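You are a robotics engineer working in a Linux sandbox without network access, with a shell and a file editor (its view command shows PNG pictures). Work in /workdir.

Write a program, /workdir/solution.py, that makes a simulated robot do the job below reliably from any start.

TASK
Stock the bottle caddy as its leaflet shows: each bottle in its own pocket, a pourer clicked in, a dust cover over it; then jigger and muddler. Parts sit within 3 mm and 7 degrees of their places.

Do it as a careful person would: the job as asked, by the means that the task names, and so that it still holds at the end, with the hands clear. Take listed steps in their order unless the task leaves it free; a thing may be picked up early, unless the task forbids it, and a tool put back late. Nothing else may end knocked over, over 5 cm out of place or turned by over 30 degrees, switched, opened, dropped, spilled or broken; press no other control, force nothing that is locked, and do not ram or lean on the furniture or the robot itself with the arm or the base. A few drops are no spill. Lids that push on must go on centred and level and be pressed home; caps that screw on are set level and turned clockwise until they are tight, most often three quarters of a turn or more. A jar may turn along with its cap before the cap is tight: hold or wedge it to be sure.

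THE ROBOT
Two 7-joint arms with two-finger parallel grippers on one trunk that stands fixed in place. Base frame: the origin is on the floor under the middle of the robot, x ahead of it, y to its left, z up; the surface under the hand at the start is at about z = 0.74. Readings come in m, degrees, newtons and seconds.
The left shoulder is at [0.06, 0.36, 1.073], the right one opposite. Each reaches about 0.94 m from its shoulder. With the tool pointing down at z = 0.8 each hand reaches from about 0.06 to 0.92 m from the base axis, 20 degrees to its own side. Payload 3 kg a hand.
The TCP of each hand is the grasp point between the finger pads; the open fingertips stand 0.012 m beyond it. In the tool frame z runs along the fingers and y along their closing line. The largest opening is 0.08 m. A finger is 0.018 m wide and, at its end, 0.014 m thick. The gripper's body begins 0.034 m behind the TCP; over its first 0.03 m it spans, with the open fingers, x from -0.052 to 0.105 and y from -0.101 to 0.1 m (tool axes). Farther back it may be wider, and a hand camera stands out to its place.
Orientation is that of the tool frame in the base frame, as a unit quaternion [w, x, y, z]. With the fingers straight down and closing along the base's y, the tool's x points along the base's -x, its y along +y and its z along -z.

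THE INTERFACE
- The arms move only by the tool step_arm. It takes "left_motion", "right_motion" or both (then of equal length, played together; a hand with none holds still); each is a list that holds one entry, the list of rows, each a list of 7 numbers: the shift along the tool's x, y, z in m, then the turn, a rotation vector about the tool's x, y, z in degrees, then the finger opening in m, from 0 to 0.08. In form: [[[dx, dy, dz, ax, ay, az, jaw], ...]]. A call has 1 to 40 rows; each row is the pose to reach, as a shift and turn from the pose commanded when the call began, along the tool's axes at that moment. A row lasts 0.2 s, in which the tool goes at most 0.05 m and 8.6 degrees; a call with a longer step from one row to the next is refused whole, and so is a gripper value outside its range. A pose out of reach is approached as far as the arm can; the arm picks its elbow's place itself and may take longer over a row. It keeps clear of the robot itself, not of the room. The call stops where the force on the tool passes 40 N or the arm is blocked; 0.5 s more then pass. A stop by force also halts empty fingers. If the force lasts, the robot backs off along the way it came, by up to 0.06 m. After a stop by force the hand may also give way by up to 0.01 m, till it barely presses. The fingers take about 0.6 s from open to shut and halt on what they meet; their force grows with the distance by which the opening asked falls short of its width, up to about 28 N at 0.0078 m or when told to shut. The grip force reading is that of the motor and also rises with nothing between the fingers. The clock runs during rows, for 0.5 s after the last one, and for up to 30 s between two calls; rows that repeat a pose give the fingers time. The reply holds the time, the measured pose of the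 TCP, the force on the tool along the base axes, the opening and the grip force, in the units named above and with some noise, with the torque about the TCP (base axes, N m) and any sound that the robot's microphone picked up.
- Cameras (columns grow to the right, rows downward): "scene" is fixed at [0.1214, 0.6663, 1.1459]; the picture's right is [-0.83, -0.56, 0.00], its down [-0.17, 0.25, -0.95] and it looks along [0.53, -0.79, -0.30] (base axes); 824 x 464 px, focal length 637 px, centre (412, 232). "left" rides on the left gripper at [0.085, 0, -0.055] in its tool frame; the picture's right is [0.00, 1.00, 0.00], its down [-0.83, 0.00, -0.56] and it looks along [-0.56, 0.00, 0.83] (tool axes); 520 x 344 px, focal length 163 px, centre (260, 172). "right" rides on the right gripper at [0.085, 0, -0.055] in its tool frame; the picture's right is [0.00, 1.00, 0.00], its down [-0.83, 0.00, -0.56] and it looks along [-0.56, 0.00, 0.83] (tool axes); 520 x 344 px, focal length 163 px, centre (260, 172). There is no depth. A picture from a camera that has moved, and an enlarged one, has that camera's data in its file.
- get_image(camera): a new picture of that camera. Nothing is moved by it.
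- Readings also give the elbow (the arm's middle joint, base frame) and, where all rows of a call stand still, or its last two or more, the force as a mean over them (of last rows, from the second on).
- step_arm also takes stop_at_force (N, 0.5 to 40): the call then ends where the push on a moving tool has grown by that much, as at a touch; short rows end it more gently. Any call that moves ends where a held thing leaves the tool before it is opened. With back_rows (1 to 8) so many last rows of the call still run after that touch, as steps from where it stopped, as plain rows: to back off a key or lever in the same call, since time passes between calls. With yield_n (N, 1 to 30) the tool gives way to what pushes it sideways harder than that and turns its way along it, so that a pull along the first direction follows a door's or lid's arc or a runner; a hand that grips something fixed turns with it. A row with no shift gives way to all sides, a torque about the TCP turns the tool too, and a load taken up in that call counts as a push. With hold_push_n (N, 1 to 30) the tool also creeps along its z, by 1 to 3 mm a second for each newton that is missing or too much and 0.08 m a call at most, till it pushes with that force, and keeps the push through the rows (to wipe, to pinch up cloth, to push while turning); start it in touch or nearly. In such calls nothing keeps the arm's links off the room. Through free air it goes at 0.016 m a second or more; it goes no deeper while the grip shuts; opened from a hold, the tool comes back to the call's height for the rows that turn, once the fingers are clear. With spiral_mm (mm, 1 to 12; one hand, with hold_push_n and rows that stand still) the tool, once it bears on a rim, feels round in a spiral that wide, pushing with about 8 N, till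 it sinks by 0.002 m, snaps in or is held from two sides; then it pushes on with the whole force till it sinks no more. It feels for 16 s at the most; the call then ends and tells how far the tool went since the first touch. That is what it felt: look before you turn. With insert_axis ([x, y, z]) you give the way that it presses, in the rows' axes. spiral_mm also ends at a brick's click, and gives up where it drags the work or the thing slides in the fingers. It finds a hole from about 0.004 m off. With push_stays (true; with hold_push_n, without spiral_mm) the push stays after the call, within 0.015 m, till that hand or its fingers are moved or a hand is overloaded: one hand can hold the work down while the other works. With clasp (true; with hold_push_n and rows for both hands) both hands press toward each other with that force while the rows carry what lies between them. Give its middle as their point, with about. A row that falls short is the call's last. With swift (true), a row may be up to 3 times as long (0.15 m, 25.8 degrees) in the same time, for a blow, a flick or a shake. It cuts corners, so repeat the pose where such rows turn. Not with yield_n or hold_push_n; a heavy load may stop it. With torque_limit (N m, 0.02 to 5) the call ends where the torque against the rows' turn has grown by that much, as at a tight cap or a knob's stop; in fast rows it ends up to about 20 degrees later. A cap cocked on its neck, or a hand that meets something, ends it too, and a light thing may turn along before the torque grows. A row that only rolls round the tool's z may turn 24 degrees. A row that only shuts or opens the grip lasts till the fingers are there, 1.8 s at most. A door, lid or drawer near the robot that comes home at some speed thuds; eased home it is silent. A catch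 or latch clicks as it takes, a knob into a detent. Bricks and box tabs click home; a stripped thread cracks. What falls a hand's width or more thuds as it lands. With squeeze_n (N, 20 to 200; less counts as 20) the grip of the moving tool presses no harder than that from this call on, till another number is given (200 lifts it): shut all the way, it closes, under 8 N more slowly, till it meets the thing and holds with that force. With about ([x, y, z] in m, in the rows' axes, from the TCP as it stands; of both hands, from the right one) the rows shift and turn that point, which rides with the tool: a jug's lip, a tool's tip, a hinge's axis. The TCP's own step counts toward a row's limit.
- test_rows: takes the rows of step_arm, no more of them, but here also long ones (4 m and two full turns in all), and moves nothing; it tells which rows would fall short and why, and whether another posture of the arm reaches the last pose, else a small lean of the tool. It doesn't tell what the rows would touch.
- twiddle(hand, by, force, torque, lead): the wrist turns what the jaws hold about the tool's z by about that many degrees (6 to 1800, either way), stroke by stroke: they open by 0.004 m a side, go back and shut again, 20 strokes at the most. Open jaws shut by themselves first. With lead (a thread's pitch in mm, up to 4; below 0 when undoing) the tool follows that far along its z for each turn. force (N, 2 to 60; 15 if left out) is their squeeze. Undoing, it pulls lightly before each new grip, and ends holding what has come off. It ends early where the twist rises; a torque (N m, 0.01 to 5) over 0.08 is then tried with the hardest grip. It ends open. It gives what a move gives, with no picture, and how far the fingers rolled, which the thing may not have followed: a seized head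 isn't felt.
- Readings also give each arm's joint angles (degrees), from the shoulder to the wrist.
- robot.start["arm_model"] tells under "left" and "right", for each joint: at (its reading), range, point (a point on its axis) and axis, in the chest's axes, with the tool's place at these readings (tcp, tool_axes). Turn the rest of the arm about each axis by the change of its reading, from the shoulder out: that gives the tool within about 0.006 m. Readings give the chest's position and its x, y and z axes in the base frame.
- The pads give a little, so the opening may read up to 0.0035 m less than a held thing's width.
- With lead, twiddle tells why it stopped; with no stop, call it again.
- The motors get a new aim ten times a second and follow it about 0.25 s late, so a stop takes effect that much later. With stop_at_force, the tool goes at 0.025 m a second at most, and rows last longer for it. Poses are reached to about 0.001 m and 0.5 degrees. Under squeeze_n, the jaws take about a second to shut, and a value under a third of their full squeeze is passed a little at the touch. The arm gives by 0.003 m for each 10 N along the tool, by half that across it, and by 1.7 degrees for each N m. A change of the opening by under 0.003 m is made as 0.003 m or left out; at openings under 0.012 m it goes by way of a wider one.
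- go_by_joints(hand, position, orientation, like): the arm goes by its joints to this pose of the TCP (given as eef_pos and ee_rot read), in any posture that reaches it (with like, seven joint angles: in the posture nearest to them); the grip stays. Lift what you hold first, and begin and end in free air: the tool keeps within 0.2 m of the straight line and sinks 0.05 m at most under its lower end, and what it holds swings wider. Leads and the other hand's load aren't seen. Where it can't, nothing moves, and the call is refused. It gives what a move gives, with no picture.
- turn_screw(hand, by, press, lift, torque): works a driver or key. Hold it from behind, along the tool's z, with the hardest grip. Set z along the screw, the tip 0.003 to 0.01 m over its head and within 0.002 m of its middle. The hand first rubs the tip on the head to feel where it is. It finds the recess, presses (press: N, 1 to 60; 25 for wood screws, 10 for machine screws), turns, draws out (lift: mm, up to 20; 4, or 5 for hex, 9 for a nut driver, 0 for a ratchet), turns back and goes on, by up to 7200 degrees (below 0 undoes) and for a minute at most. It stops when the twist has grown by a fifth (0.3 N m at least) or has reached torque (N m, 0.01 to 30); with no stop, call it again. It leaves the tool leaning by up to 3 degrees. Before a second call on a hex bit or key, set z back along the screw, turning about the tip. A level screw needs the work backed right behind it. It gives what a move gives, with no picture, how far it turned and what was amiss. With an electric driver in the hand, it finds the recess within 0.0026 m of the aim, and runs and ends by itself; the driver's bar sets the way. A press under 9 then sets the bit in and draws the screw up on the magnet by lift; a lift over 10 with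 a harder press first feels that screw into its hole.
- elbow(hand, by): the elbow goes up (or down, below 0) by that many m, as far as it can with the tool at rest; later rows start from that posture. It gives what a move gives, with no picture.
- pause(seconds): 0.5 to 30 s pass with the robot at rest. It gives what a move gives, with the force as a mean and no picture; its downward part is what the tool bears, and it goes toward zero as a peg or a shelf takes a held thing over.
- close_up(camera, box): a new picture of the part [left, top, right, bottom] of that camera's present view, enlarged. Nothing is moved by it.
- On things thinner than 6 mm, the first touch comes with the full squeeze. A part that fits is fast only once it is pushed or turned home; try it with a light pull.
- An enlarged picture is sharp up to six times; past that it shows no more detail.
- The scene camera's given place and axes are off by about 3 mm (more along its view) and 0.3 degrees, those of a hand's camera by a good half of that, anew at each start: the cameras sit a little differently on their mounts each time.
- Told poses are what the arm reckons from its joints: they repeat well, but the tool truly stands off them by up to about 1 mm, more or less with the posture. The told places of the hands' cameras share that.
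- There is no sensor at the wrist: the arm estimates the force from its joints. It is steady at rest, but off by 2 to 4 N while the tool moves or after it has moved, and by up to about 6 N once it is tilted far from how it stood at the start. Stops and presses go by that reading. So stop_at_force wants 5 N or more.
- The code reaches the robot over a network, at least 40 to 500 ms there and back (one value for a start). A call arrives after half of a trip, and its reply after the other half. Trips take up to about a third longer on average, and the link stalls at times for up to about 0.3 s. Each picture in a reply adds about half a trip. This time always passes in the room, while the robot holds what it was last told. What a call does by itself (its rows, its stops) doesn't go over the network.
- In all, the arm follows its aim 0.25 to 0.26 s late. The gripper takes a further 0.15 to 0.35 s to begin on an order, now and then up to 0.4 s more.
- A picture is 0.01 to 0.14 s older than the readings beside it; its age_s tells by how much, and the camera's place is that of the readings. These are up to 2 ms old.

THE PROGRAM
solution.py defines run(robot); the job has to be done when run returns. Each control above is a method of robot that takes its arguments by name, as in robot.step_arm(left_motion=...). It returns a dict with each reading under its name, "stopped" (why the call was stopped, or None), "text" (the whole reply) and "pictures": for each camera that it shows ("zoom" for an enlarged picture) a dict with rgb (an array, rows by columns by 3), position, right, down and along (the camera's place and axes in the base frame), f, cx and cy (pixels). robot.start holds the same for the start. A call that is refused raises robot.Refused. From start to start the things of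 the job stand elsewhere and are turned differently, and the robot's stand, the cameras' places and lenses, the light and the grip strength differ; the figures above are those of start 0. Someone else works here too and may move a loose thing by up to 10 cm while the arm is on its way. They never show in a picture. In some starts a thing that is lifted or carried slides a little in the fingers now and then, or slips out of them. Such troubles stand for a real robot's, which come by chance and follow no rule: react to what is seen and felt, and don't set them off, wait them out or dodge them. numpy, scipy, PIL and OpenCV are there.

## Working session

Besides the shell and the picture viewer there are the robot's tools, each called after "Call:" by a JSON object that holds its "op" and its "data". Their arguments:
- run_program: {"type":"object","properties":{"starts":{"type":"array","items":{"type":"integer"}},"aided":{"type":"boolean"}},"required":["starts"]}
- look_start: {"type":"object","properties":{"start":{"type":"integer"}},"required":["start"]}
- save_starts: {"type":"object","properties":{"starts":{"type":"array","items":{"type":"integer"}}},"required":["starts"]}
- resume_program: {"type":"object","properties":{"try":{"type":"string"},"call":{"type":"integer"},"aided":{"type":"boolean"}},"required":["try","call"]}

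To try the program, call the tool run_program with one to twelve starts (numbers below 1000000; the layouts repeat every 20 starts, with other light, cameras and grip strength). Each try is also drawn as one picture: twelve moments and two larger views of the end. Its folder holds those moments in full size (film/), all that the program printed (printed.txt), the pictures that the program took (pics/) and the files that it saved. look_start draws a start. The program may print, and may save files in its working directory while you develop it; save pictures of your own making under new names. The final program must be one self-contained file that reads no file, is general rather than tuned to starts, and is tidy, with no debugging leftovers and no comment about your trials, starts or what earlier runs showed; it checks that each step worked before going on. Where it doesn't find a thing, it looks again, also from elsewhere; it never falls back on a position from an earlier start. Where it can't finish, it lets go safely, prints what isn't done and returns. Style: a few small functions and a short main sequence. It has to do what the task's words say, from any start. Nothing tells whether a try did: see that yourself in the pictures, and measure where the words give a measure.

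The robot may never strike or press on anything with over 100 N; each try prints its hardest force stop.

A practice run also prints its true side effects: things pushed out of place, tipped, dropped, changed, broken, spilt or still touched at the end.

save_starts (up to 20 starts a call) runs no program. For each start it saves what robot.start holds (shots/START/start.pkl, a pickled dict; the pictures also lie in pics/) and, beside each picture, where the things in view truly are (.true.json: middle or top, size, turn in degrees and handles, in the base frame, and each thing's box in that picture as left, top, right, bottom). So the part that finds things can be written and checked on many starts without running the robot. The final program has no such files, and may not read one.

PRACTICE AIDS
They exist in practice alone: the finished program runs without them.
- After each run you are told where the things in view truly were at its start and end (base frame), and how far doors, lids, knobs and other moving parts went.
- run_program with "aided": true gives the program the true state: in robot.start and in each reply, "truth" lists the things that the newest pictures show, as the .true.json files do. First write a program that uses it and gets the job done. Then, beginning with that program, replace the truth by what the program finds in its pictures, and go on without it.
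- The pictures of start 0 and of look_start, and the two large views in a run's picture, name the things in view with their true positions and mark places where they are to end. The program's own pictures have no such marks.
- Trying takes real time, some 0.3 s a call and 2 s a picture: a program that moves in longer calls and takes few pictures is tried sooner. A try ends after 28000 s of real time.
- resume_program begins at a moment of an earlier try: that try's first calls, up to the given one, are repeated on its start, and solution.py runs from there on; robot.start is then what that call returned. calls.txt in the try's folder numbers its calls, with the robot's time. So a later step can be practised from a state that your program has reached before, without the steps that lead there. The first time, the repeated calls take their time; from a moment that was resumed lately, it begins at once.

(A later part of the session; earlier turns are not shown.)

```bash
cd /workdir/src; cat f_space.py h_plan.py
```

```text
# ---------------------------------------------------------------- free space and travel

class Thing:
    def __init__(self, kind, pose, stocked=False):
        self.kind, self.shape, self.pose, self.stocked = kind, SHAPES[kind], pose, stocked
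        self.haunts = []  # the places that it was moved away from

    def stands(self):
        return self.pose[2, 2] > 0.7

    def cloud(self):
        return apply(self.pose, self.shape.cloud())

    def middle(self):
        return apply(self.pose, [self.shape.cloud()[:, 2].max() / 2 * Z])[0]

    def solids(self):
        return [apply(self.pose, solid) for solid in self.shape.solids]


class Space:
    """Maps of the height up to which some solids fill the room, grown by several margins."""
    CELL, CORNER, SIZE, MARGINS = 0.002, np.array([-0.2, -0.9]), np.array([750, 900]), (0.002, 0.006, 0.012, 0.02)

    def __init__(self, solids):
        heights = np.zeros(self.SIZE[::-1], np.float32)
        for solid in sorted(solids, key=lambda solid: solid[:, 2].max()):
            cv2.fillConvexPoly(heights, cv2.convexHull(self.cells(solid)), solid[:, 2].max())
        discs = [cv2.getStructuringElement(cv2.MORPH_ELLIPSE, (2 * round(margin / self.CELL) + 1,) * 2) for margin in self.MARGINS]
        self.levels = np.dstack([np.maximum(cv2.dilate(heights, disc) + margin - self.MARGINS[0], TABLE)
                                 for disc, margin in zip(discs, self.MARGINS)])

    def cells(self, points):
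        return np.round((points[..., :2] - self.CORNER) / self.CELL).astype(np.int32)

    def heights(self, points):
        cells = np.clip(self.cells(points), 0, self.SIZE - 1)
        return self.levels[cells[..., 1], cells[..., 0]]

    def intrusions(self, points):
        """How many of each set of points lie within each margin of something."""
        return (self.heights(points) > points[..., 2:]).sum(-2)


def crowding(close):
    return np.sqrt(close).mean(-1) / 2


def rate(arm, space, poses, jaw, rise=0.15, margin=0):
    """The cost of each tool pose, infinite where the arm can't come straight down to it, and its joint angles."""
    costs, joints, free = np.full(len(poses), np.inf), np.zeros((len(poses), 7)), np.arange(len(poses))
    for points in (hand(jaw)[::23], hand(jaw)):
        close = space.intrusions(apply(poses[free], points))
        free, close = free[close[:, margin] == 0], close[close[:, margin] == 0]
    if len(free):
        low, reached = arm.solve(poses[free])
        high, raised = arm.solve(shift(rise * Z) @ poses[free], low)
        close = close + space.intrusions(arm.links(low))
        cost = crowding(close) + arm.strain(low) + arm.strain(high)
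        costs[free], joints[free] = np.where(reached & raised & (close[:, margin] == 0), cost, np.inf), low
    return costs, joints


def off_the_walls(bench, pose):
    """A pose moved out of the room's corner until the hand is free to turn."""
    spine, (back, right) = apply(pose, np.outer((0, -0.12), Z)), bench.corner
    return shift(min(0, back - 0.14 - spine[:, 0].max()), max(0, right + 0.14 - spine[:, 1].min()), 0) @ pose


def climbs(bench, arm, pose, joints, heights):
    """For each height the stops straight above a pose and off the walls, as far as the arm gets, with their joint angles."""
    top = pose, joints
    for height in heights:
        wanted = above(pose, max(0, height - pose[2, 3]))
        poses = np.array([wanted, off_the_walls(bench, wanted)])
        postures, reached = arm.solve(poses, top[1])
        top = (poses[0], postures[0]) if reached[0] else top
        yield top, (poses[1], postures[1]) if reached.all() else top


def between(arm, first, last, count):
    """Some stops on the straight line between two stops, as far as the arm reaches them."""
    if not count:
        return []
    joints = np.linspace(first[1], last[1], count + 2)[1:-1]
    poses = arm.forward(joints)[0]
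    poses[:, :3, 3] = np.linspace(first[0][:3, 3], last[0][:3, 3], count + 2)[1:-1]
    joints, reached = arm.solve(poses, joints)
    return list(zip(poses[reached], joints[reached]))


def routes(bench, arm, pose, joints):
    """Ways to a pose, the lowest first, each with a surcharge: up and off the walls, across by the joints, and in again."""
    heights = np.arange(min(arm.aim[2, 3], pose[2, 3], 1.2), 1.25, 0.03)
    ups, downs = list(climbs(bench, arm, arm.aim, arm.joints, heights)), list(climbs(bench, arm, pose, joints, heights))
    for count, (up, down) in itertools.product((0, 1, 3), zip(ups, downs)):
        yield 0, [*up, *between(arm, up[1], down[1], count), *down[::-1]]
    for up, down in zip(ups, downs):
        yield 0, [*up, (arm.berth, arm.rest), *down[::-1]]
    for shares in bench.random.uniform(-0.2, 1.2, (150, 7)):  # some joints go ahead of the others
        via = np.clip(up[1][1] + shares * (down[1][1] - up[1][1]), arm.low, arm.high)
        yield 20, [*up, (arm.forward(via[None])[0][0], via), *down[::-1]]


def risk(arm, space, floor, front, postures):
    """How closely a route skims things and walls, or how far it swings under a floor or takes the load past a front line.

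    It is infinite if the route meets anything."""
    legs = [np.linspace(a, b, 3 + int(abs(b - a).max() / 1.5)) for a, b in zip(postures, postures[1:])]
    body, swing = arm.body(np.concatenate(legs)), slice(len(legs[0]), -len(legs[-1]))
    heights = space.heights(body)
    close, tall = heights > body[..., 2:], heights > 1.1
    if close[..., 0].sum(1).max() > close[0, :, 0].sum():
        return np.inf
    return (4 * crowding((close & ~tall).sum(1).max(0)) + crowding((close & tall).sum(1)[swing].max(0))
            + 30 * max(0, floor - body[swing, :, 2].min()) + 12 * max(0, front - arm.forward(np.concatenate(legs))[0][:, 0, 3].min()))


def travel(bench, arm, pose, joints):
    """Brings the tool to a pose in free air: clear of all that is known, higher than what may be moved, a load over the table."""
    if pose is not arm.berth:
        park(bench, bench.other(arm))
    space, least = bench.space(arm, arm.load), np.inf
    floor = 0.02 + max((thing.cloud()[:, 2].max() for thing in bench.loose() if thing is not arm.load), default=TABLE)
    front = min(bench.one("table").pose[0, 3] + 0.1, arm.aim[0, 3], pose[0, 3]) if arm.load else -1
    for surcharge, route in routes(bench, arm, pose, joints):
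        if least <= surcharge + 0.3:
            break
        value = surcharge + risk(arm, space, floor, front, [posture for _, posture in route])
        if value < least - 0.3:
            least, best = value, route
    if least == np.inf:
        raise Trouble(f"no free way for the {arm.side} arm")
    if not follow(arm, best) or not (arm.aims_at(pose) or arm.lower(pose) < 0.006):
        raise Trouble(f"the {arm.side} arm was stopped on its way: {arm.reply['stopped']}")


def follow(arm, route):
    """Takes a route's first two and last legs straight and the others by the joints; tells whether nothing stopped it."""
    return all(arm.swing(stop, joints) if 2 <= k < len(route) - 1 else arm.aims_at(stop) or arm.move(stop)
               for k, (stop, joints) in enumerate(route))


def go(bench, arm, poses):
    """Goes to the first of these poses that the arm can take, and tells whether there was one."""
    costs, joints = rate(arm, bench.space(arm, arm.load), poses, 0.08, rise=0, margin=-1)
    if np.isfinite(costs).any():
        first = np.argmax(np.isfinite(costs))
        travel(bench, arm, poses[first], joints[first])
    return np.isfinite(costs).any()


def park(bench, arm):
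    if not arm.aims_at(arm.berth):
        travel(bench, arm, arm.berth, arm.rest)


# ---------------------------------------------------------------- choosing an arm and a grip

class Grip:
    """Ways to hold a thing at one place: tool poses in its frame for several tilts from its axis (mm, degrees)."""

    def __init__(self, height, width, tilts, cost=0, play=14, lift=0, side=0, skew=0):
        tilts = np.unique([*tilts, *np.negative(tilts)])
        self.width, self.jaw, self.costs = width / 1000, (width + play) / 1000, cost + abs(tilts) / 40
        places = np.outer(np.sign(tilts), (lift, 0, 0)) + (0, side, height)
        self.poses = shift(places / 1000) @ turn(X, skew) @ turn(Y, tilts) @ DOWN
        self.leeway = 0.004 if lift < 9 else 0.006  # how far short of its pose the hand may stop

    def varied(self, random):
        """The grip with the hand turned a little in several ways."""
        varied, turns = copy.copy(self), turn(random.uniform(-9, 9, (16, len(self.poses), 3)), 1)
        varied.poses, varied.costs = (self.poses @ turns).reshape(-1, 4, 4), np.tile(self.costs, len(turns))
        return varied


UPRIGHT, LEVEL, ACROSS = (0, 15, 30, 45), (60, 75, 90), (45, 60, 75, 90, 105, 120, 135)
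GRIPS = {
    **dict.fromkeys(BOTTLES, [Grip(143, 25, UPRIGHT, play=22)]),
    "cover": [Grip(45, 32, UPRIGHT + LEVEL, 0.5), Grip(36, 32, UPRIGHT), Grip(45, 32, UPRIGHT + LEVEL, 1.5, play=8)],
    "jigger": [Grip(66, 42, UPRIGHT[:3])],
    "muddler": [Grip(118, 22, UPRIGHT)],
    "pourer": [Grip(28, 25, (45, 60, 75), lift=4), Grip(28, 25, (45, 60, 75), 1, play=7, lift=4)],
}
ROUGH_GRIPS = {  # these serve only to bring a thing that is far, hemmed in or lying to a better place
    **dict.fromkeys(BOTTLES, [Grip(142, 25, (45, 60), 2, play=22, lift=5), Grip(80, 48, LEVEL, 3)]),
    "cover": [Grip(48, 32, (45, 60), 3, lift=5), Grip(36, 32, LEVEL, 3), Grip(14, 32, (120, 135), 3),
              Grip(30, 60, (90,), 6, skew=90)],
    "jigger": [Grip(66, 42, (45, 60), 3), Grip(30, 24, LEVEL, 3, play=26, lift=4), Grip(8, 36, (120, 135), 3)],
    "muddler": [Grip(122, 22, (60,), 2), Grip(75, 18, LEVEL, 3, lift=4)],
    "pourer": [  # by its collar, cork or spout, square or askew, and raised so that the hand can lean
        Grip(height, width, tilts, cost + extra, 8, lift, side * sign, skew * sign)
        for height, width, tilts, cost, side, skew in [
            (28, 25, ACROSS, 0, 0, 0), (11, 19, ACROSS[2:], 1, 0, 0), (48, 9, ACROSS[2:5], 7, 0, 0), (27, 29, ACROSS, 2, -1.5, 30),
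            (14, 30, ACROSS, 4, 4, 30), (46, 32, ACROSS[:6], 8, -3.5, 30), (16, 39, ACROSS, 2, 5.5, 62)]
        for sign in ((-1, 1) if skew else (1,)) for lift, extra in ((4, 0), (6, 1.5), (9.5, 6))],
}
DETOUR = 6  # the cost of handling a thing once more

# One arm takes a thing with a grasp and brings it to a goal, once the blockers are out of the way.
Plan = collections.namedtuple("Plan", "cost arm thing grip grasp joints blockers goal")


def cheapest(plans):
    return min(filter(None, plans), key=lambda way: way.cost, default=None)


def best_spins(arm, space, frame, grasps, jaw, hurdles=(), extras=0):
    """For each grasp of a thing at a pose the best turn about its axis: cost, grasp, joint angles, hurdles met."""
    turned = (SPINS @ grasps[:, None]).reshape(-1, 4, 4)
    costs, joints = rate(arm, space, frame @ turned, jaw)
    usable, met = np.isfinite(costs), np.zeros((len(turned), len(hurdles)), bool)
    points = np.concatenate([apply(frame @ turned[usable], hand(jaw)), arm.links(joints[usable])], 1)
    for k, hurdle in enumerate(hurdles):
        close = hurdle.intrusions(points)
        met[usable, k] = close[:, 1] > 0
        costs[usable] += np.where(close[:, 1], DETOUR + np.minimum(close[:, 0], 3), np.minimum(crowding(close), DETOUR / 2))
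    costs = costs.reshape(len(grasps), -1) + extras
    best = costs.argmin(1) + len(SPINS) * np.arange(len(grasps))
    return costs.min(1), turned[best], joints[best], met[best]


def best_placings(arm, space, goal, grasps, jaw):
    """The same for putting a thing down. A lying one should keep its underside, or it will roll away."""
    return best_spins(arm, space, goal, grasps, jaw, extras=0 if goal[2, 2] > 0.7 else abs(SPIN_ANGLES) / 20)


def picks(bench, thing, pose, grips):
    """The ways to take a thing that rests at a pose, the best first."""
    near = [other for other in bench.loose() if other is not thing
            and length(other.pose[:3, 3] - pose[:3, 3]) < 0.22 + other.cloud()[:, 2].max() - TABLE]
    hurdles, ways = [Space(other.solids()) for other in near], []
    for arm in bench.arms:
        space = bench.space(arm, thing, *near)
        for grip in grips:
            costs, grasps, joints, met = best_spins(arm, space, pose, grip.poses, grip.jaw, hurdles)
            costs += grip.costs + bench.doubts(pose @ grasps)
            ways += [Plan(costs[k], arm, thing, grip, grasps[k], joints[k], list(itertools.compress(near, met[k])), None)
                     for k in np.flatnonzero(np.isfinite(costs))]
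    return sorted(ways, key=lambda way: way.cost)


def any_picks(bench, thing):
    """All ways to take a thing; in a tight spot also with the hand a little askew."""
    grips = GRIPS[thing.kind] + ROUGH_GRIPS[thing.kind]
    return picks(bench, thing, thing.pose, grips) or picks(bench, thing, thing.pose, [grip.varied(bench.random) for grip in grips])


def plan(bench, ways, goal):
    """The best of these ways to take a thing that also brings it to a goal, if there is one."""
    best, spaces = None, {arm: bench.space(arm, ways[0].thing) for arm in {way.arm for way in ways}}
    for way in itertools.takewhile(lambda way: not best or way.cost < best.cost, ways):
        cost = way.cost + best_placings(way.arm, spaces[way.arm], goal, way.grasp[None], way.grip.jaw)[0][0]
        if np.isfinite(cost):
            best = cheapest([best, way._replace(cost=cost, goal=goal)])
    return best


def free_places(bench, thing):
    """Bare places on the table, the roomiest first, away from its edge, from where the thing was and from all that lies."""
    caddy, (front, right) = bench.one("caddy").pose[:3, 3], bench.one("table").pose[:2, 3]
    places = grid(np.arange(front + 0.06, caddy[0] + 0.05, 0.02), right + np.arange(0.12, 0.75, 0.02)).reshape(-1, 3)
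    space, others = bench.space(None, thing), [other for other in bench.loose() if not other.stands() and other is not thing]
    room = cv2.distanceTransform(np.uint8(space.levels[..., 0] <= TABLE), cv2.DIST_L2, 5)[tuple(space.cells(places).T[::-1])] * space.CELL
    value = np.minimum(room, 0.1) + 0.6 * np.minimum(places[:, 0] - front, 0.16) - 0.03 * length(places - thing.pose[:3, 3])
    for other in others:
        value -= np.maximum(0, (0.16 if other.kind == "pourer" else 0.22) - length(places - other.pose[:3, 3]))
    for haunt in thing.haunts:
        value -= np.maximum(0, 0.1 - length(places - haunt))
    value[(room < 0.045) | (length(places - thing.pose[:3, 3]) < 0.05)] = -np.inf
    while np.isfinite(value.max()):
        best = places[np.argmax(value)]
        yield best
        value[length(places - best) < 0.07] = -np.inf


def stopovers(bench, thing, goal):
    """Sets of poses in which to put a thing down, each with the goal and grips of its next move.

    A fallen thing that can't be stood up at once is laid down so that it can."""
    places, grips = [shift(place) for place in itertools.islice(free_places(bench, thing), 8)], GRIPS[thing.kind]
    for place in places:
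        yield place @ (lying("pourer", 45) if thing.kind == "pourer" else np.eye(4)[None]), goal, grips[:1]
    if thing.kind != "pourer" and not thing.stands():
        for place in places:
            yield place @ lying(thing.kind, 45), place, grips + ROUGH_GRIPS[thing.kind]


def detour(bench, thing, goal):
    """A way to put a thing down elsewhere, so that it can go on to the goal from there (None: just out of the way)."""
    ways = any_picks(bench, thing)
    for stops, target, grips in stopovers(bench, thing, goal) if ways else []:
        options = []
        for way in filter(None, (plan(bench, ways, stop) for stop in stops)):
            onward = way._replace(cost=0, blockers=[]) if target is None else plan(bench, picks(bench, thing, way.goal, grips), target)
            if onward and not onward.blockers:
                options.append(way._replace(cost=way.cost + onward.cost + DETOUR / 2))
        if options:
            return cheapest(options)


def first_move(bench, things, goal, depth=3):
    """What to do first so that one of these things gets to the goal (None: just out of the way)."""
    way = None if goal is None else cheapest(plan(bench, picks(bench, thing, thing.pose, GRIPS[thing.kind]), goal) for thing in things)
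    if way is None or way.blockers:
        way = cheapest([way, *(detour(bench, thing, goal) for thing in things)])
    if way is None and goal is not None:
        return first_move(bench, things, None, depth)
    if way and way.blockers and depth:
        return first_move(bench, way.blockers, None, depth - 1)
    if way is None or any(blocker.kind != "pourer" for blocker in way.blockers):  # pourers that bar each other may be nudged
        raise Lost(f"no way to take the {things[0].kind}")
    return way


def hemmed_in(bench):
    """The small things that will be much harder to take once the bottles stand in the caddy."""
    pockets, later = apply(bench.one("caddy").pose, np.divide([*POCKETS.values()], 1000)), copy.copy(bench)
    later.things = bench.things + [Thing(kind, shift(pocket + height * Z), stocked=True)
                                   for pocket in pockets for kind, height in (("rum", 0), ("cover", 0.16))]
    things = [thing for thing in bench.loose() if thing.kind not in BOTTLES and length(pockets - thing.pose[:3, 3]).min() < 0.15]
    costs = [[min((way.cost for way in any_picks(state, thing)), default=np.inf) for state in (bench, later)] for thing in things]
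    return [thing for thing, (now, then) in zip(things, costs) if then > now + DETOUR / 2]


def next_move(bench, kind, goal):
    if kind not in [thing.kind for thing in bench.loose()]:
        comb(bench, [kind])
    things = [thing for thing in bench.loose() if thing.kind == kind]
    if not things:
        raise Missing(f"no {kind} is to be seen")
    hemmed = hemmed_in(bench) if not any(thing.stocked for thing in bench.things) else []
    return first_move(bench, hemmed, None) if hemmed else first_move(bench, things, goal)
```

```bash
cd /workdir/src; cat i_handle.py j_pourer.py z_main.py
```

```text
# ---------------------------------------------------------------- taking a thing and putting it down

HOVER, STEP = 0.045, 0.06
ENTRIES = {**dict.fromkeys(BOTTLES, 0.032), "pourer": 0.011, "cover": 0.052, "jigger": 0.008, "muddler": 0.034}
SLIPS = [  # how a load may move in the fingers (mm across and along its axis, degrees), and how readily that is believed
    ([0], [0], [0], 1), ([0], range(-36, 3), [0], 0.9), (range(-8, 9), range(-24, 3), [0], 0.82),
    (range(-8, 9, 2), range(-24, 3, 2), range(-30, 31, 3), 0.7),
]


def spot(arm, thing, step):
    """Looks at a thing before and after a step up or down, corrects its pose and tells whether it is still there."""
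    points = surroundings(thing.cloud(), 0.015)
    first = arm.look(points)
    arm.lower(above(arm.aim, step))
    last = arm.look(points)
    return locate(thing, [first, last]) and likeness(thing.shape, thing.pose, [last]) > ALIKE * 0.75


def see_load(arm):
    """Measures how the load sits between the fingers, where it may have slid or swivelled."""
    shape, cloud = arm.load.shape, apply(arm.pose @ arm.hold, arm.load.shape.cloud())
    views, axis, fits = [arm.look(surroundings(np.r_[cloud, cloud - 0.025 * Z]))], arm.hold[:3, 2], []
    sight = inv(arm.hold) @ turn(Y, angle(arm.lens.told[:3, 3], X) - 90)  # pictures tell least along its z
    for across, along, swivels, trust in SLIPS:
        slides = grid(across, along, 0).reshape(-1, 1, 3) @ [np.cross(Y, axis), axis, Y] / 1000
        poses = likeliest(shape, arm.pose @ shift(slides) @ turn(Y, swivels) @ arm.hold, views)
        value, pose = best_fit(shape, poses, views, freedom(sight, (1.5, 0.7, 0.4), (0, np.ptp(swivels) / 30, 0)))
        fits.append((value * trust, pose))
    value, pose = max(fits, key=lambda match: match[0])
    note("load", arm, value, pose)
    if value < ALIKE * 0.75:
        raise Trouble(f"the {arm.load.kind} is not to be seen in the fingers")
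    arm.hold = inv(arm.pose) @ pose
    if angle(pose[:3, 2], Z) > 12:
        raise Trouble(f"the {arm.load.kind} hangs askew")


def see_caddy(bench, arm):
    """Corrects the pose of the caddy and its stock as this arm sees it."""
    caddy = bench.one("caddy")
    view = arm.look(np.concatenate([thing.cloud() for thing in bench.things if thing.stocked or thing is caddy]))
    value, pose = best_fit(caddy.shape, [caddy.pose], [view], freedom(np.eye(4), (1.5, 1.5, 0), (0, 0, 0.5)))
    note("recaddy", caddy, value, pose)
    if value > ALIKE * 0.75:
        bench.move(caddy, pose)
    elif arm.sees(caddy.pose[:3, 3], arm.pose):
        raise Lost("the caddy is not where it was")


def close_on(arm, pose, grip, gently):
    """Lowers the open fingers from above a pose, shuts them and tells whether they hold; if not, they leave again."""
    arm.move(above(pose, arm.aim[2, 3] - pose[2, 3]), speed=0.05)
    if arm.lower(pose) < grip.leeway:
        arm.move(jaw=0, rest=2, squeeze_n=20 if gently else 200)
        note("closed", arm.width, grip.width)
        if EMPTY < arm.width < grip.width + 0.005:
            return True
    let_go(arm, grip)
    return False


def let_go(arm, grip):
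    """Stops pressing, opens the fingers and lifts them clear."""
    arm.move(arm.pose, jaw=grip.jaw, rest=2)
    arm.load = None
    arm.move(above(arm.aim, HOVER), speed=0.05)


def take(bench, way):
    """Takes a thing as planned, and tells whether it was there."""
    arm, thing = way.arm, way.thing
    bench.tried.append(thing.pose @ way.grasp)
    arm.move(jaw=way.grip.jaw)
    travel(bench, arm, above(thing.pose @ way.grasp, HOVER + STEP), way.joints)
    if not spot(arm, thing, -STEP):
        return False
    if not close_on(arm, thing.pose @ way.grasp, way.grip, thing.kind in ("cover", "jigger")):
        raise Lost(f"the fingers did not get hold of the {thing.kind}")
    arm.load, arm.hold, arm.way = thing, inv(way.grasp), way
    if not arm.move(above(arm.aim, HOVER), speed=0.05, rest=2) or arm.width < EMPTY:
        raise Lost(f"the {thing.kind} did not come along")
    return True


def carry(bench, arm, goal, height):
    """Brings the load to some height above a goal, and gives the tool's pose at the goal."""
    grasps = np.array([inv(arm.hold), arm.way.grasp])
    costs, grasps, joints, _ = best_placings(arm, bench.space(arm, arm.load), goal, grasps, arm.way.grip.jaw)
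    if not np.isfinite(costs).any():
        raise Trouble(f"no way to put down the {arm.load.kind}")
    first = np.argmax(np.isfinite(costs))
    travel(bench, arm, above(goal @ grasps[first], height), joints[first])
    return goal @ grasps[first]


def put_in(bench, arm, place):
    """Lowers the load into its seat, whose pose a function tells, and lets go; tells whether it went in."""
    entry = ENTRIES[arm.load.kind]
    carry(bench, arm, place(), entry + 0.04)
    for _ in range(3):
        see_load(arm)
        see_caddy(bench, arm)
        pose = nearest_spin(place(), arm.pose @ arm.hold) @ inv(arm.hold)
        arm.move(above(pose, max(arm.aim[2, 3] - pose[2, 3], entry + 0.008)), speed=0.05)
        if arm.lower(above(pose, -0.001)) < 0.0055:
            bench.things.remove(arm.load)
            let_go(arm, arm.way.grip)
            return True
        arm.move(above(arm.aim, entry + 0.015), speed=0.05)
    return False


def set_down(bench, arm, goal):
    """Lowers the load to the table till it touches, lets go, and sees where it comes to rest."""
    thing = arm.load
    arm.lower(above(carry(bench, arm, goal, HOVER), -0.001))
    thing.haunts.append(thing.pose[:3, 3])
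    thing.pose, thing.shape = goal, SHAPES[thing.kind]
    let_go(arm, arm.way.grip)
    arm.wait(0.5 if thing.stands() else 4)
    if not spot(arm, thing, STEP):
        seek(bench, thing)


def take_as_reversed(bench, arm):
    """Puts the load back, now knowing that its ends are the other way round."""
    flip = end_over_end(arm.load.kind)
    arm.hold, arm.load.pose, arm.way = arm.hold @ flip, arm.load.pose @ flip, arm.way._replace(grasp=flip @ arm.way.grasp)
    set_down(bench, arm, arm.load.pose)


def empty_hands(bench):
    """Puts whatever is still held back where it was taken from."""
    for arm in bench.arms:
        arm.wait(1)
        if arm.load and arm.width > EMPTY:
            set_down(bench, arm, arm.load.pose)
        arm.load = None


# ---------------------------------------------------------------- turning a pourer and clicking it in

SEATED = 0.138  # how high a pourer's foot is in its bottle
PINCHES = [  # grips on the spout, and how they may be turned against its bend
    (Grip(51, 8, (0, 15, 30), play=22), turn(Z, [0, 180])),
    (Grip(50, 8, (45, 60), 3, play=22, lift=5), SPINS),
]


def see_spout(bench, spout, bottle):
    """Measures a pourer that stands in a bottle; gives the turn that its spout lacks, or None if there is none."""
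    seat = shift(bottle.pose[:3, 3] + SEATED * Z)
    views = two_views(bench, [surroundings(spout.cloud())], spout.cloud()[:, 2].max() + 0.04)
    value, pose = best_fit(spout.shape, seat @ SPINS, views, freedom(np.eye(4), (1, 1, 2), (0, 0, 15)))
    if value > ALIKE:
        singles = [fit(spout.shape.top(0.034), pose, [view], freedom(np.eye(4), [0.5] * 3, (0, 0, 15)), 0.0007) for view in views]
        spout.pose, bottle.pose = nearest_spin(pose, np.mean(singles, 0)), shift(*pose[:2, 3], bottle.pose[2, 3])
        note("spout", spout, value, spout.pose)
        bend = (inv(bench.one("caddy").pose) @ spout.pose)[:2, 0]
        return np.degrees(np.arctan2(-bend[0], -bend[1]))


def plan_pinch(bench, spout, wanted):
    """The pinch with which most of a wanted turn can be made: cost, arm, grip, tool pose, joint angles, turn."""
    frame, options = spout.pose, []
    for arm, (grip, spins) in itertools.product(bench.arms, PINCHES):
        space, grasps = bench.space(arm, spout), (spins[:, None] @ grip.poses).reshape(-1, 4, 4)
        costs, joints = rate(arm, space, frame @ grasps, grip.jaw, rise=0.06)
        costs, postures, free = costs + np.tile(grip.costs, len(spins)), joints, np.isfinite(costs)
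        for made in np.linspace(0, np.clip(wanted, -170, 170), 2 + int(abs(wanted) / 12))[1:]:
            postures, reached = arm.solve(frame @ turn(Z, made) @ grasps, postures)
            free &= reached & (space.intrusions(np.concatenate([
                arm.links(postures), apply(frame @ turn(Z, made) @ grasps, hand(grip.jaw))], 1))[:, 0] == 0)
            totals = costs + arm.strain(postures) + abs(wanted - made) / 12
            options += [(totals[k], arm, grip, frame @ grasps[k], joints[k], made) for k in np.flatnonzero(free)]
    if not options:
        raise Trouble("no way to take hold of the spout")
    return min(options, key=lambda option: option[0])


def work_spout(bench, spout, wanted, press):
    """Pinches the spout and turns it by up to the wanted angle, or presses it home. Tells whether it clicked."""
    _, arm, grip, pose, joints, made = plan_pinch(bench, spout, wanted)
    note("pinch", arm.side, angle(pose[:3, 2], -Z), wanted, made)
    arm.move(jaw=grip.jaw)
    travel(bench, arm, above(pose, HOVER), joints)
    if not close_on(arm, pose, grip, True):
        return False
    axis = shift(spout.pose[:3, 3])
    arm.move(axis @ turn(Z, made) @ inv(axis) @ pose)
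    clicked = False
    if press:
        arm.move(above(arm.aim, -0.027), speed=0.01, stop_at_force=32)
        clicked = "snap" in arm.reply["text"]
        note("press", arm, pose)
    let_go(arm, grip)
    return clicked


def click_in(bench, bottle):
    """Turns the spout of the pourer in a bottle to the caddy's right end and presses it home; tells whether there was one."""
    spout, clicked = Thing("spout", shift(bottle.pose[:3, 3] + SEATED * Z)), False
    bench.things = [thing for thing in bench.things if length(thing.pose[:3, 3] - spout.pose[:3, 3]) > 0.01] + [spout]
    for _ in range(9):
        wanted = see_spout(bench, spout, bottle)
        if wanted is None:
            bench.things.remove(spout)
            return False
        if clicked and abs(wanted) < 3.2:
            spout.stocked = True
            return True
        clicked |= work_spout(bench, spout, wanted, not clicked and abs(wanted) < 4)
    raise Trouble("the pourer does not click in")


# ---------------------------------------------------------------- the job

def place_of(bench, kind, seat):
    """The pose at which a thing is let go in its seat."""
    if kind == seat:
        return bench.one("caddy").pose @ shift(np.divide(SEATS[seat], 1000))
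    return above(shift(bench.one(seat).pose[:3, 3]), 0.149 if kind == "pourer" else 0.16)


def bring(bench, kind, seat):
    """Brings a thing of a kind to its seat, first moving whatever is in the way, and gives the arm that did it."""
    for _ in range(12):
        goal = place_of(bench, kind, seat)
        way = next_move(bench, kind, goal)
        note("plan", way, way.goal is goal)
        if not take(bench, way):
            seek(bench, way.thing)
        elif way.goal is not goal:
            set_down(bench, way.arm, way.goal)
        elif put_in(bench, way.arm, lambda: place_of(bench, kind, seat)):
            return way.arm
        elif kind in ("cover", "jigger"):  # after a fall these may be the wrong way up
            take_as_reversed(bench, way.arm)
        else:
            raise Trouble(f"the {kind} does not go into its place")
    raise Trouble(f"the way to the {kind} does not come free")


def sits(thing, views):
    """Whether the pictures show a thing within a few mm of its pose, which they then correct."""
    value, pose = best_fit(thing.shape, [thing.pose], views, freedom(np.eye(4), (2, 2, 1), (0.5, 0.5, 0)))
    note("spot", thing, value, pose)
    if value < ALIKE or length(thing.cloud() - apply(pose, thing.shape.cloud())).max() > 0.004:
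        return False
    thing.pose = shift(*pose[:2, 3], thing.pose[2, 3])
    return True


def confirm(bench, arm, kind, seat):
    """Checks by eye that a thing is in its seat (a pourer once it is clicked in), and counts it as stocked."""
    if kind == "pourer":
        return click_in(bench, bench.one(seat))
    thing, caddy = Thing(kind, place_of(bench, kind, seat), stocked=True), bench.one("caddy")
    points = surroundings(thing.cloud())
    bench.things.append(thing)
    try:
        seen = arm and sits(thing, [arm.look(points)]) or sits(thing, two_views(bench, [points], points[:, 2].max() + 0.06))
    finally:
        bench.things.remove(thing)
    if seen:
        bench.things.append(thing)
        caddy.shape = caddy.shape.holding(thing.shape, (inv(caddy.pose) @ thing.pose)[:3, 3])
    return seen


def stock(bench, kind, seat):
    """One step of the job. A thing that is missing from the table may be in its seat already."""
    if missing(bench, kind) and confirm(bench, None, kind, seat):
        return
    if not confirm(bench, bring(bench, kind, seat), kind, seat):
        raise Lost(f"the {kind} is not in its place")


def list_steps(bench):
    """The steps in the leaflet's order, as what goes where; of the bottles the nearest goes first."""
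    comb(bench, STOCK)
    return [*((kind, kind) for kind in sorted(BOTTLES, key=lambda kind: bench.one(kind).pose[0, 3])),
            *itertools.product(("pourer", "cover"), BOTTLES), ("jigger", "jigger"), ("muddler", "muddler")]


def withdraw(bench):
    """Frees the hands and brings them clear."""
    for _ in range(3):
        with contextlib.suppress(Trouble, bench.robot.Refused):
            empty_hands(bench)
            for arm in bench.arms:
                park(bench, arm)
            return
    print("Not done: bringing the hands clear.")


def persist(bench, action, *details):
    """Carries out an action; after any trouble it frees the hands, looks at everything anew and tries again."""
    patience = 12
    while True:
        try:
            if bench.in_doubt:
                empty_hands(bench)
                survey(bench)
            return action(bench, *details)
        except (Trouble, bench.robot.Refused) as trouble:
            note("trouble", trouble)
            bench.in_doubt, patience = True, patience - (4 if isinstance(trouble, Missing) else 1)
            if patience <= 0:
                raise


def run(robot):
    bench, steps = Bench(robot), []
    try:
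        steps = persist(bench, list_steps)
        while steps:
            persist(bench, stock, *steps[0])
            steps.pop(0)
    except (Trouble, robot.Refused) as trouble:
        rest = ", ".join(kind if kind == seat else f"{kind} for the {seat}" for kind, seat in steps)
        print(f"Stopped: {trouble}. Not done: {rest or 'the whole job'}.")
    withdraw(bench)
```

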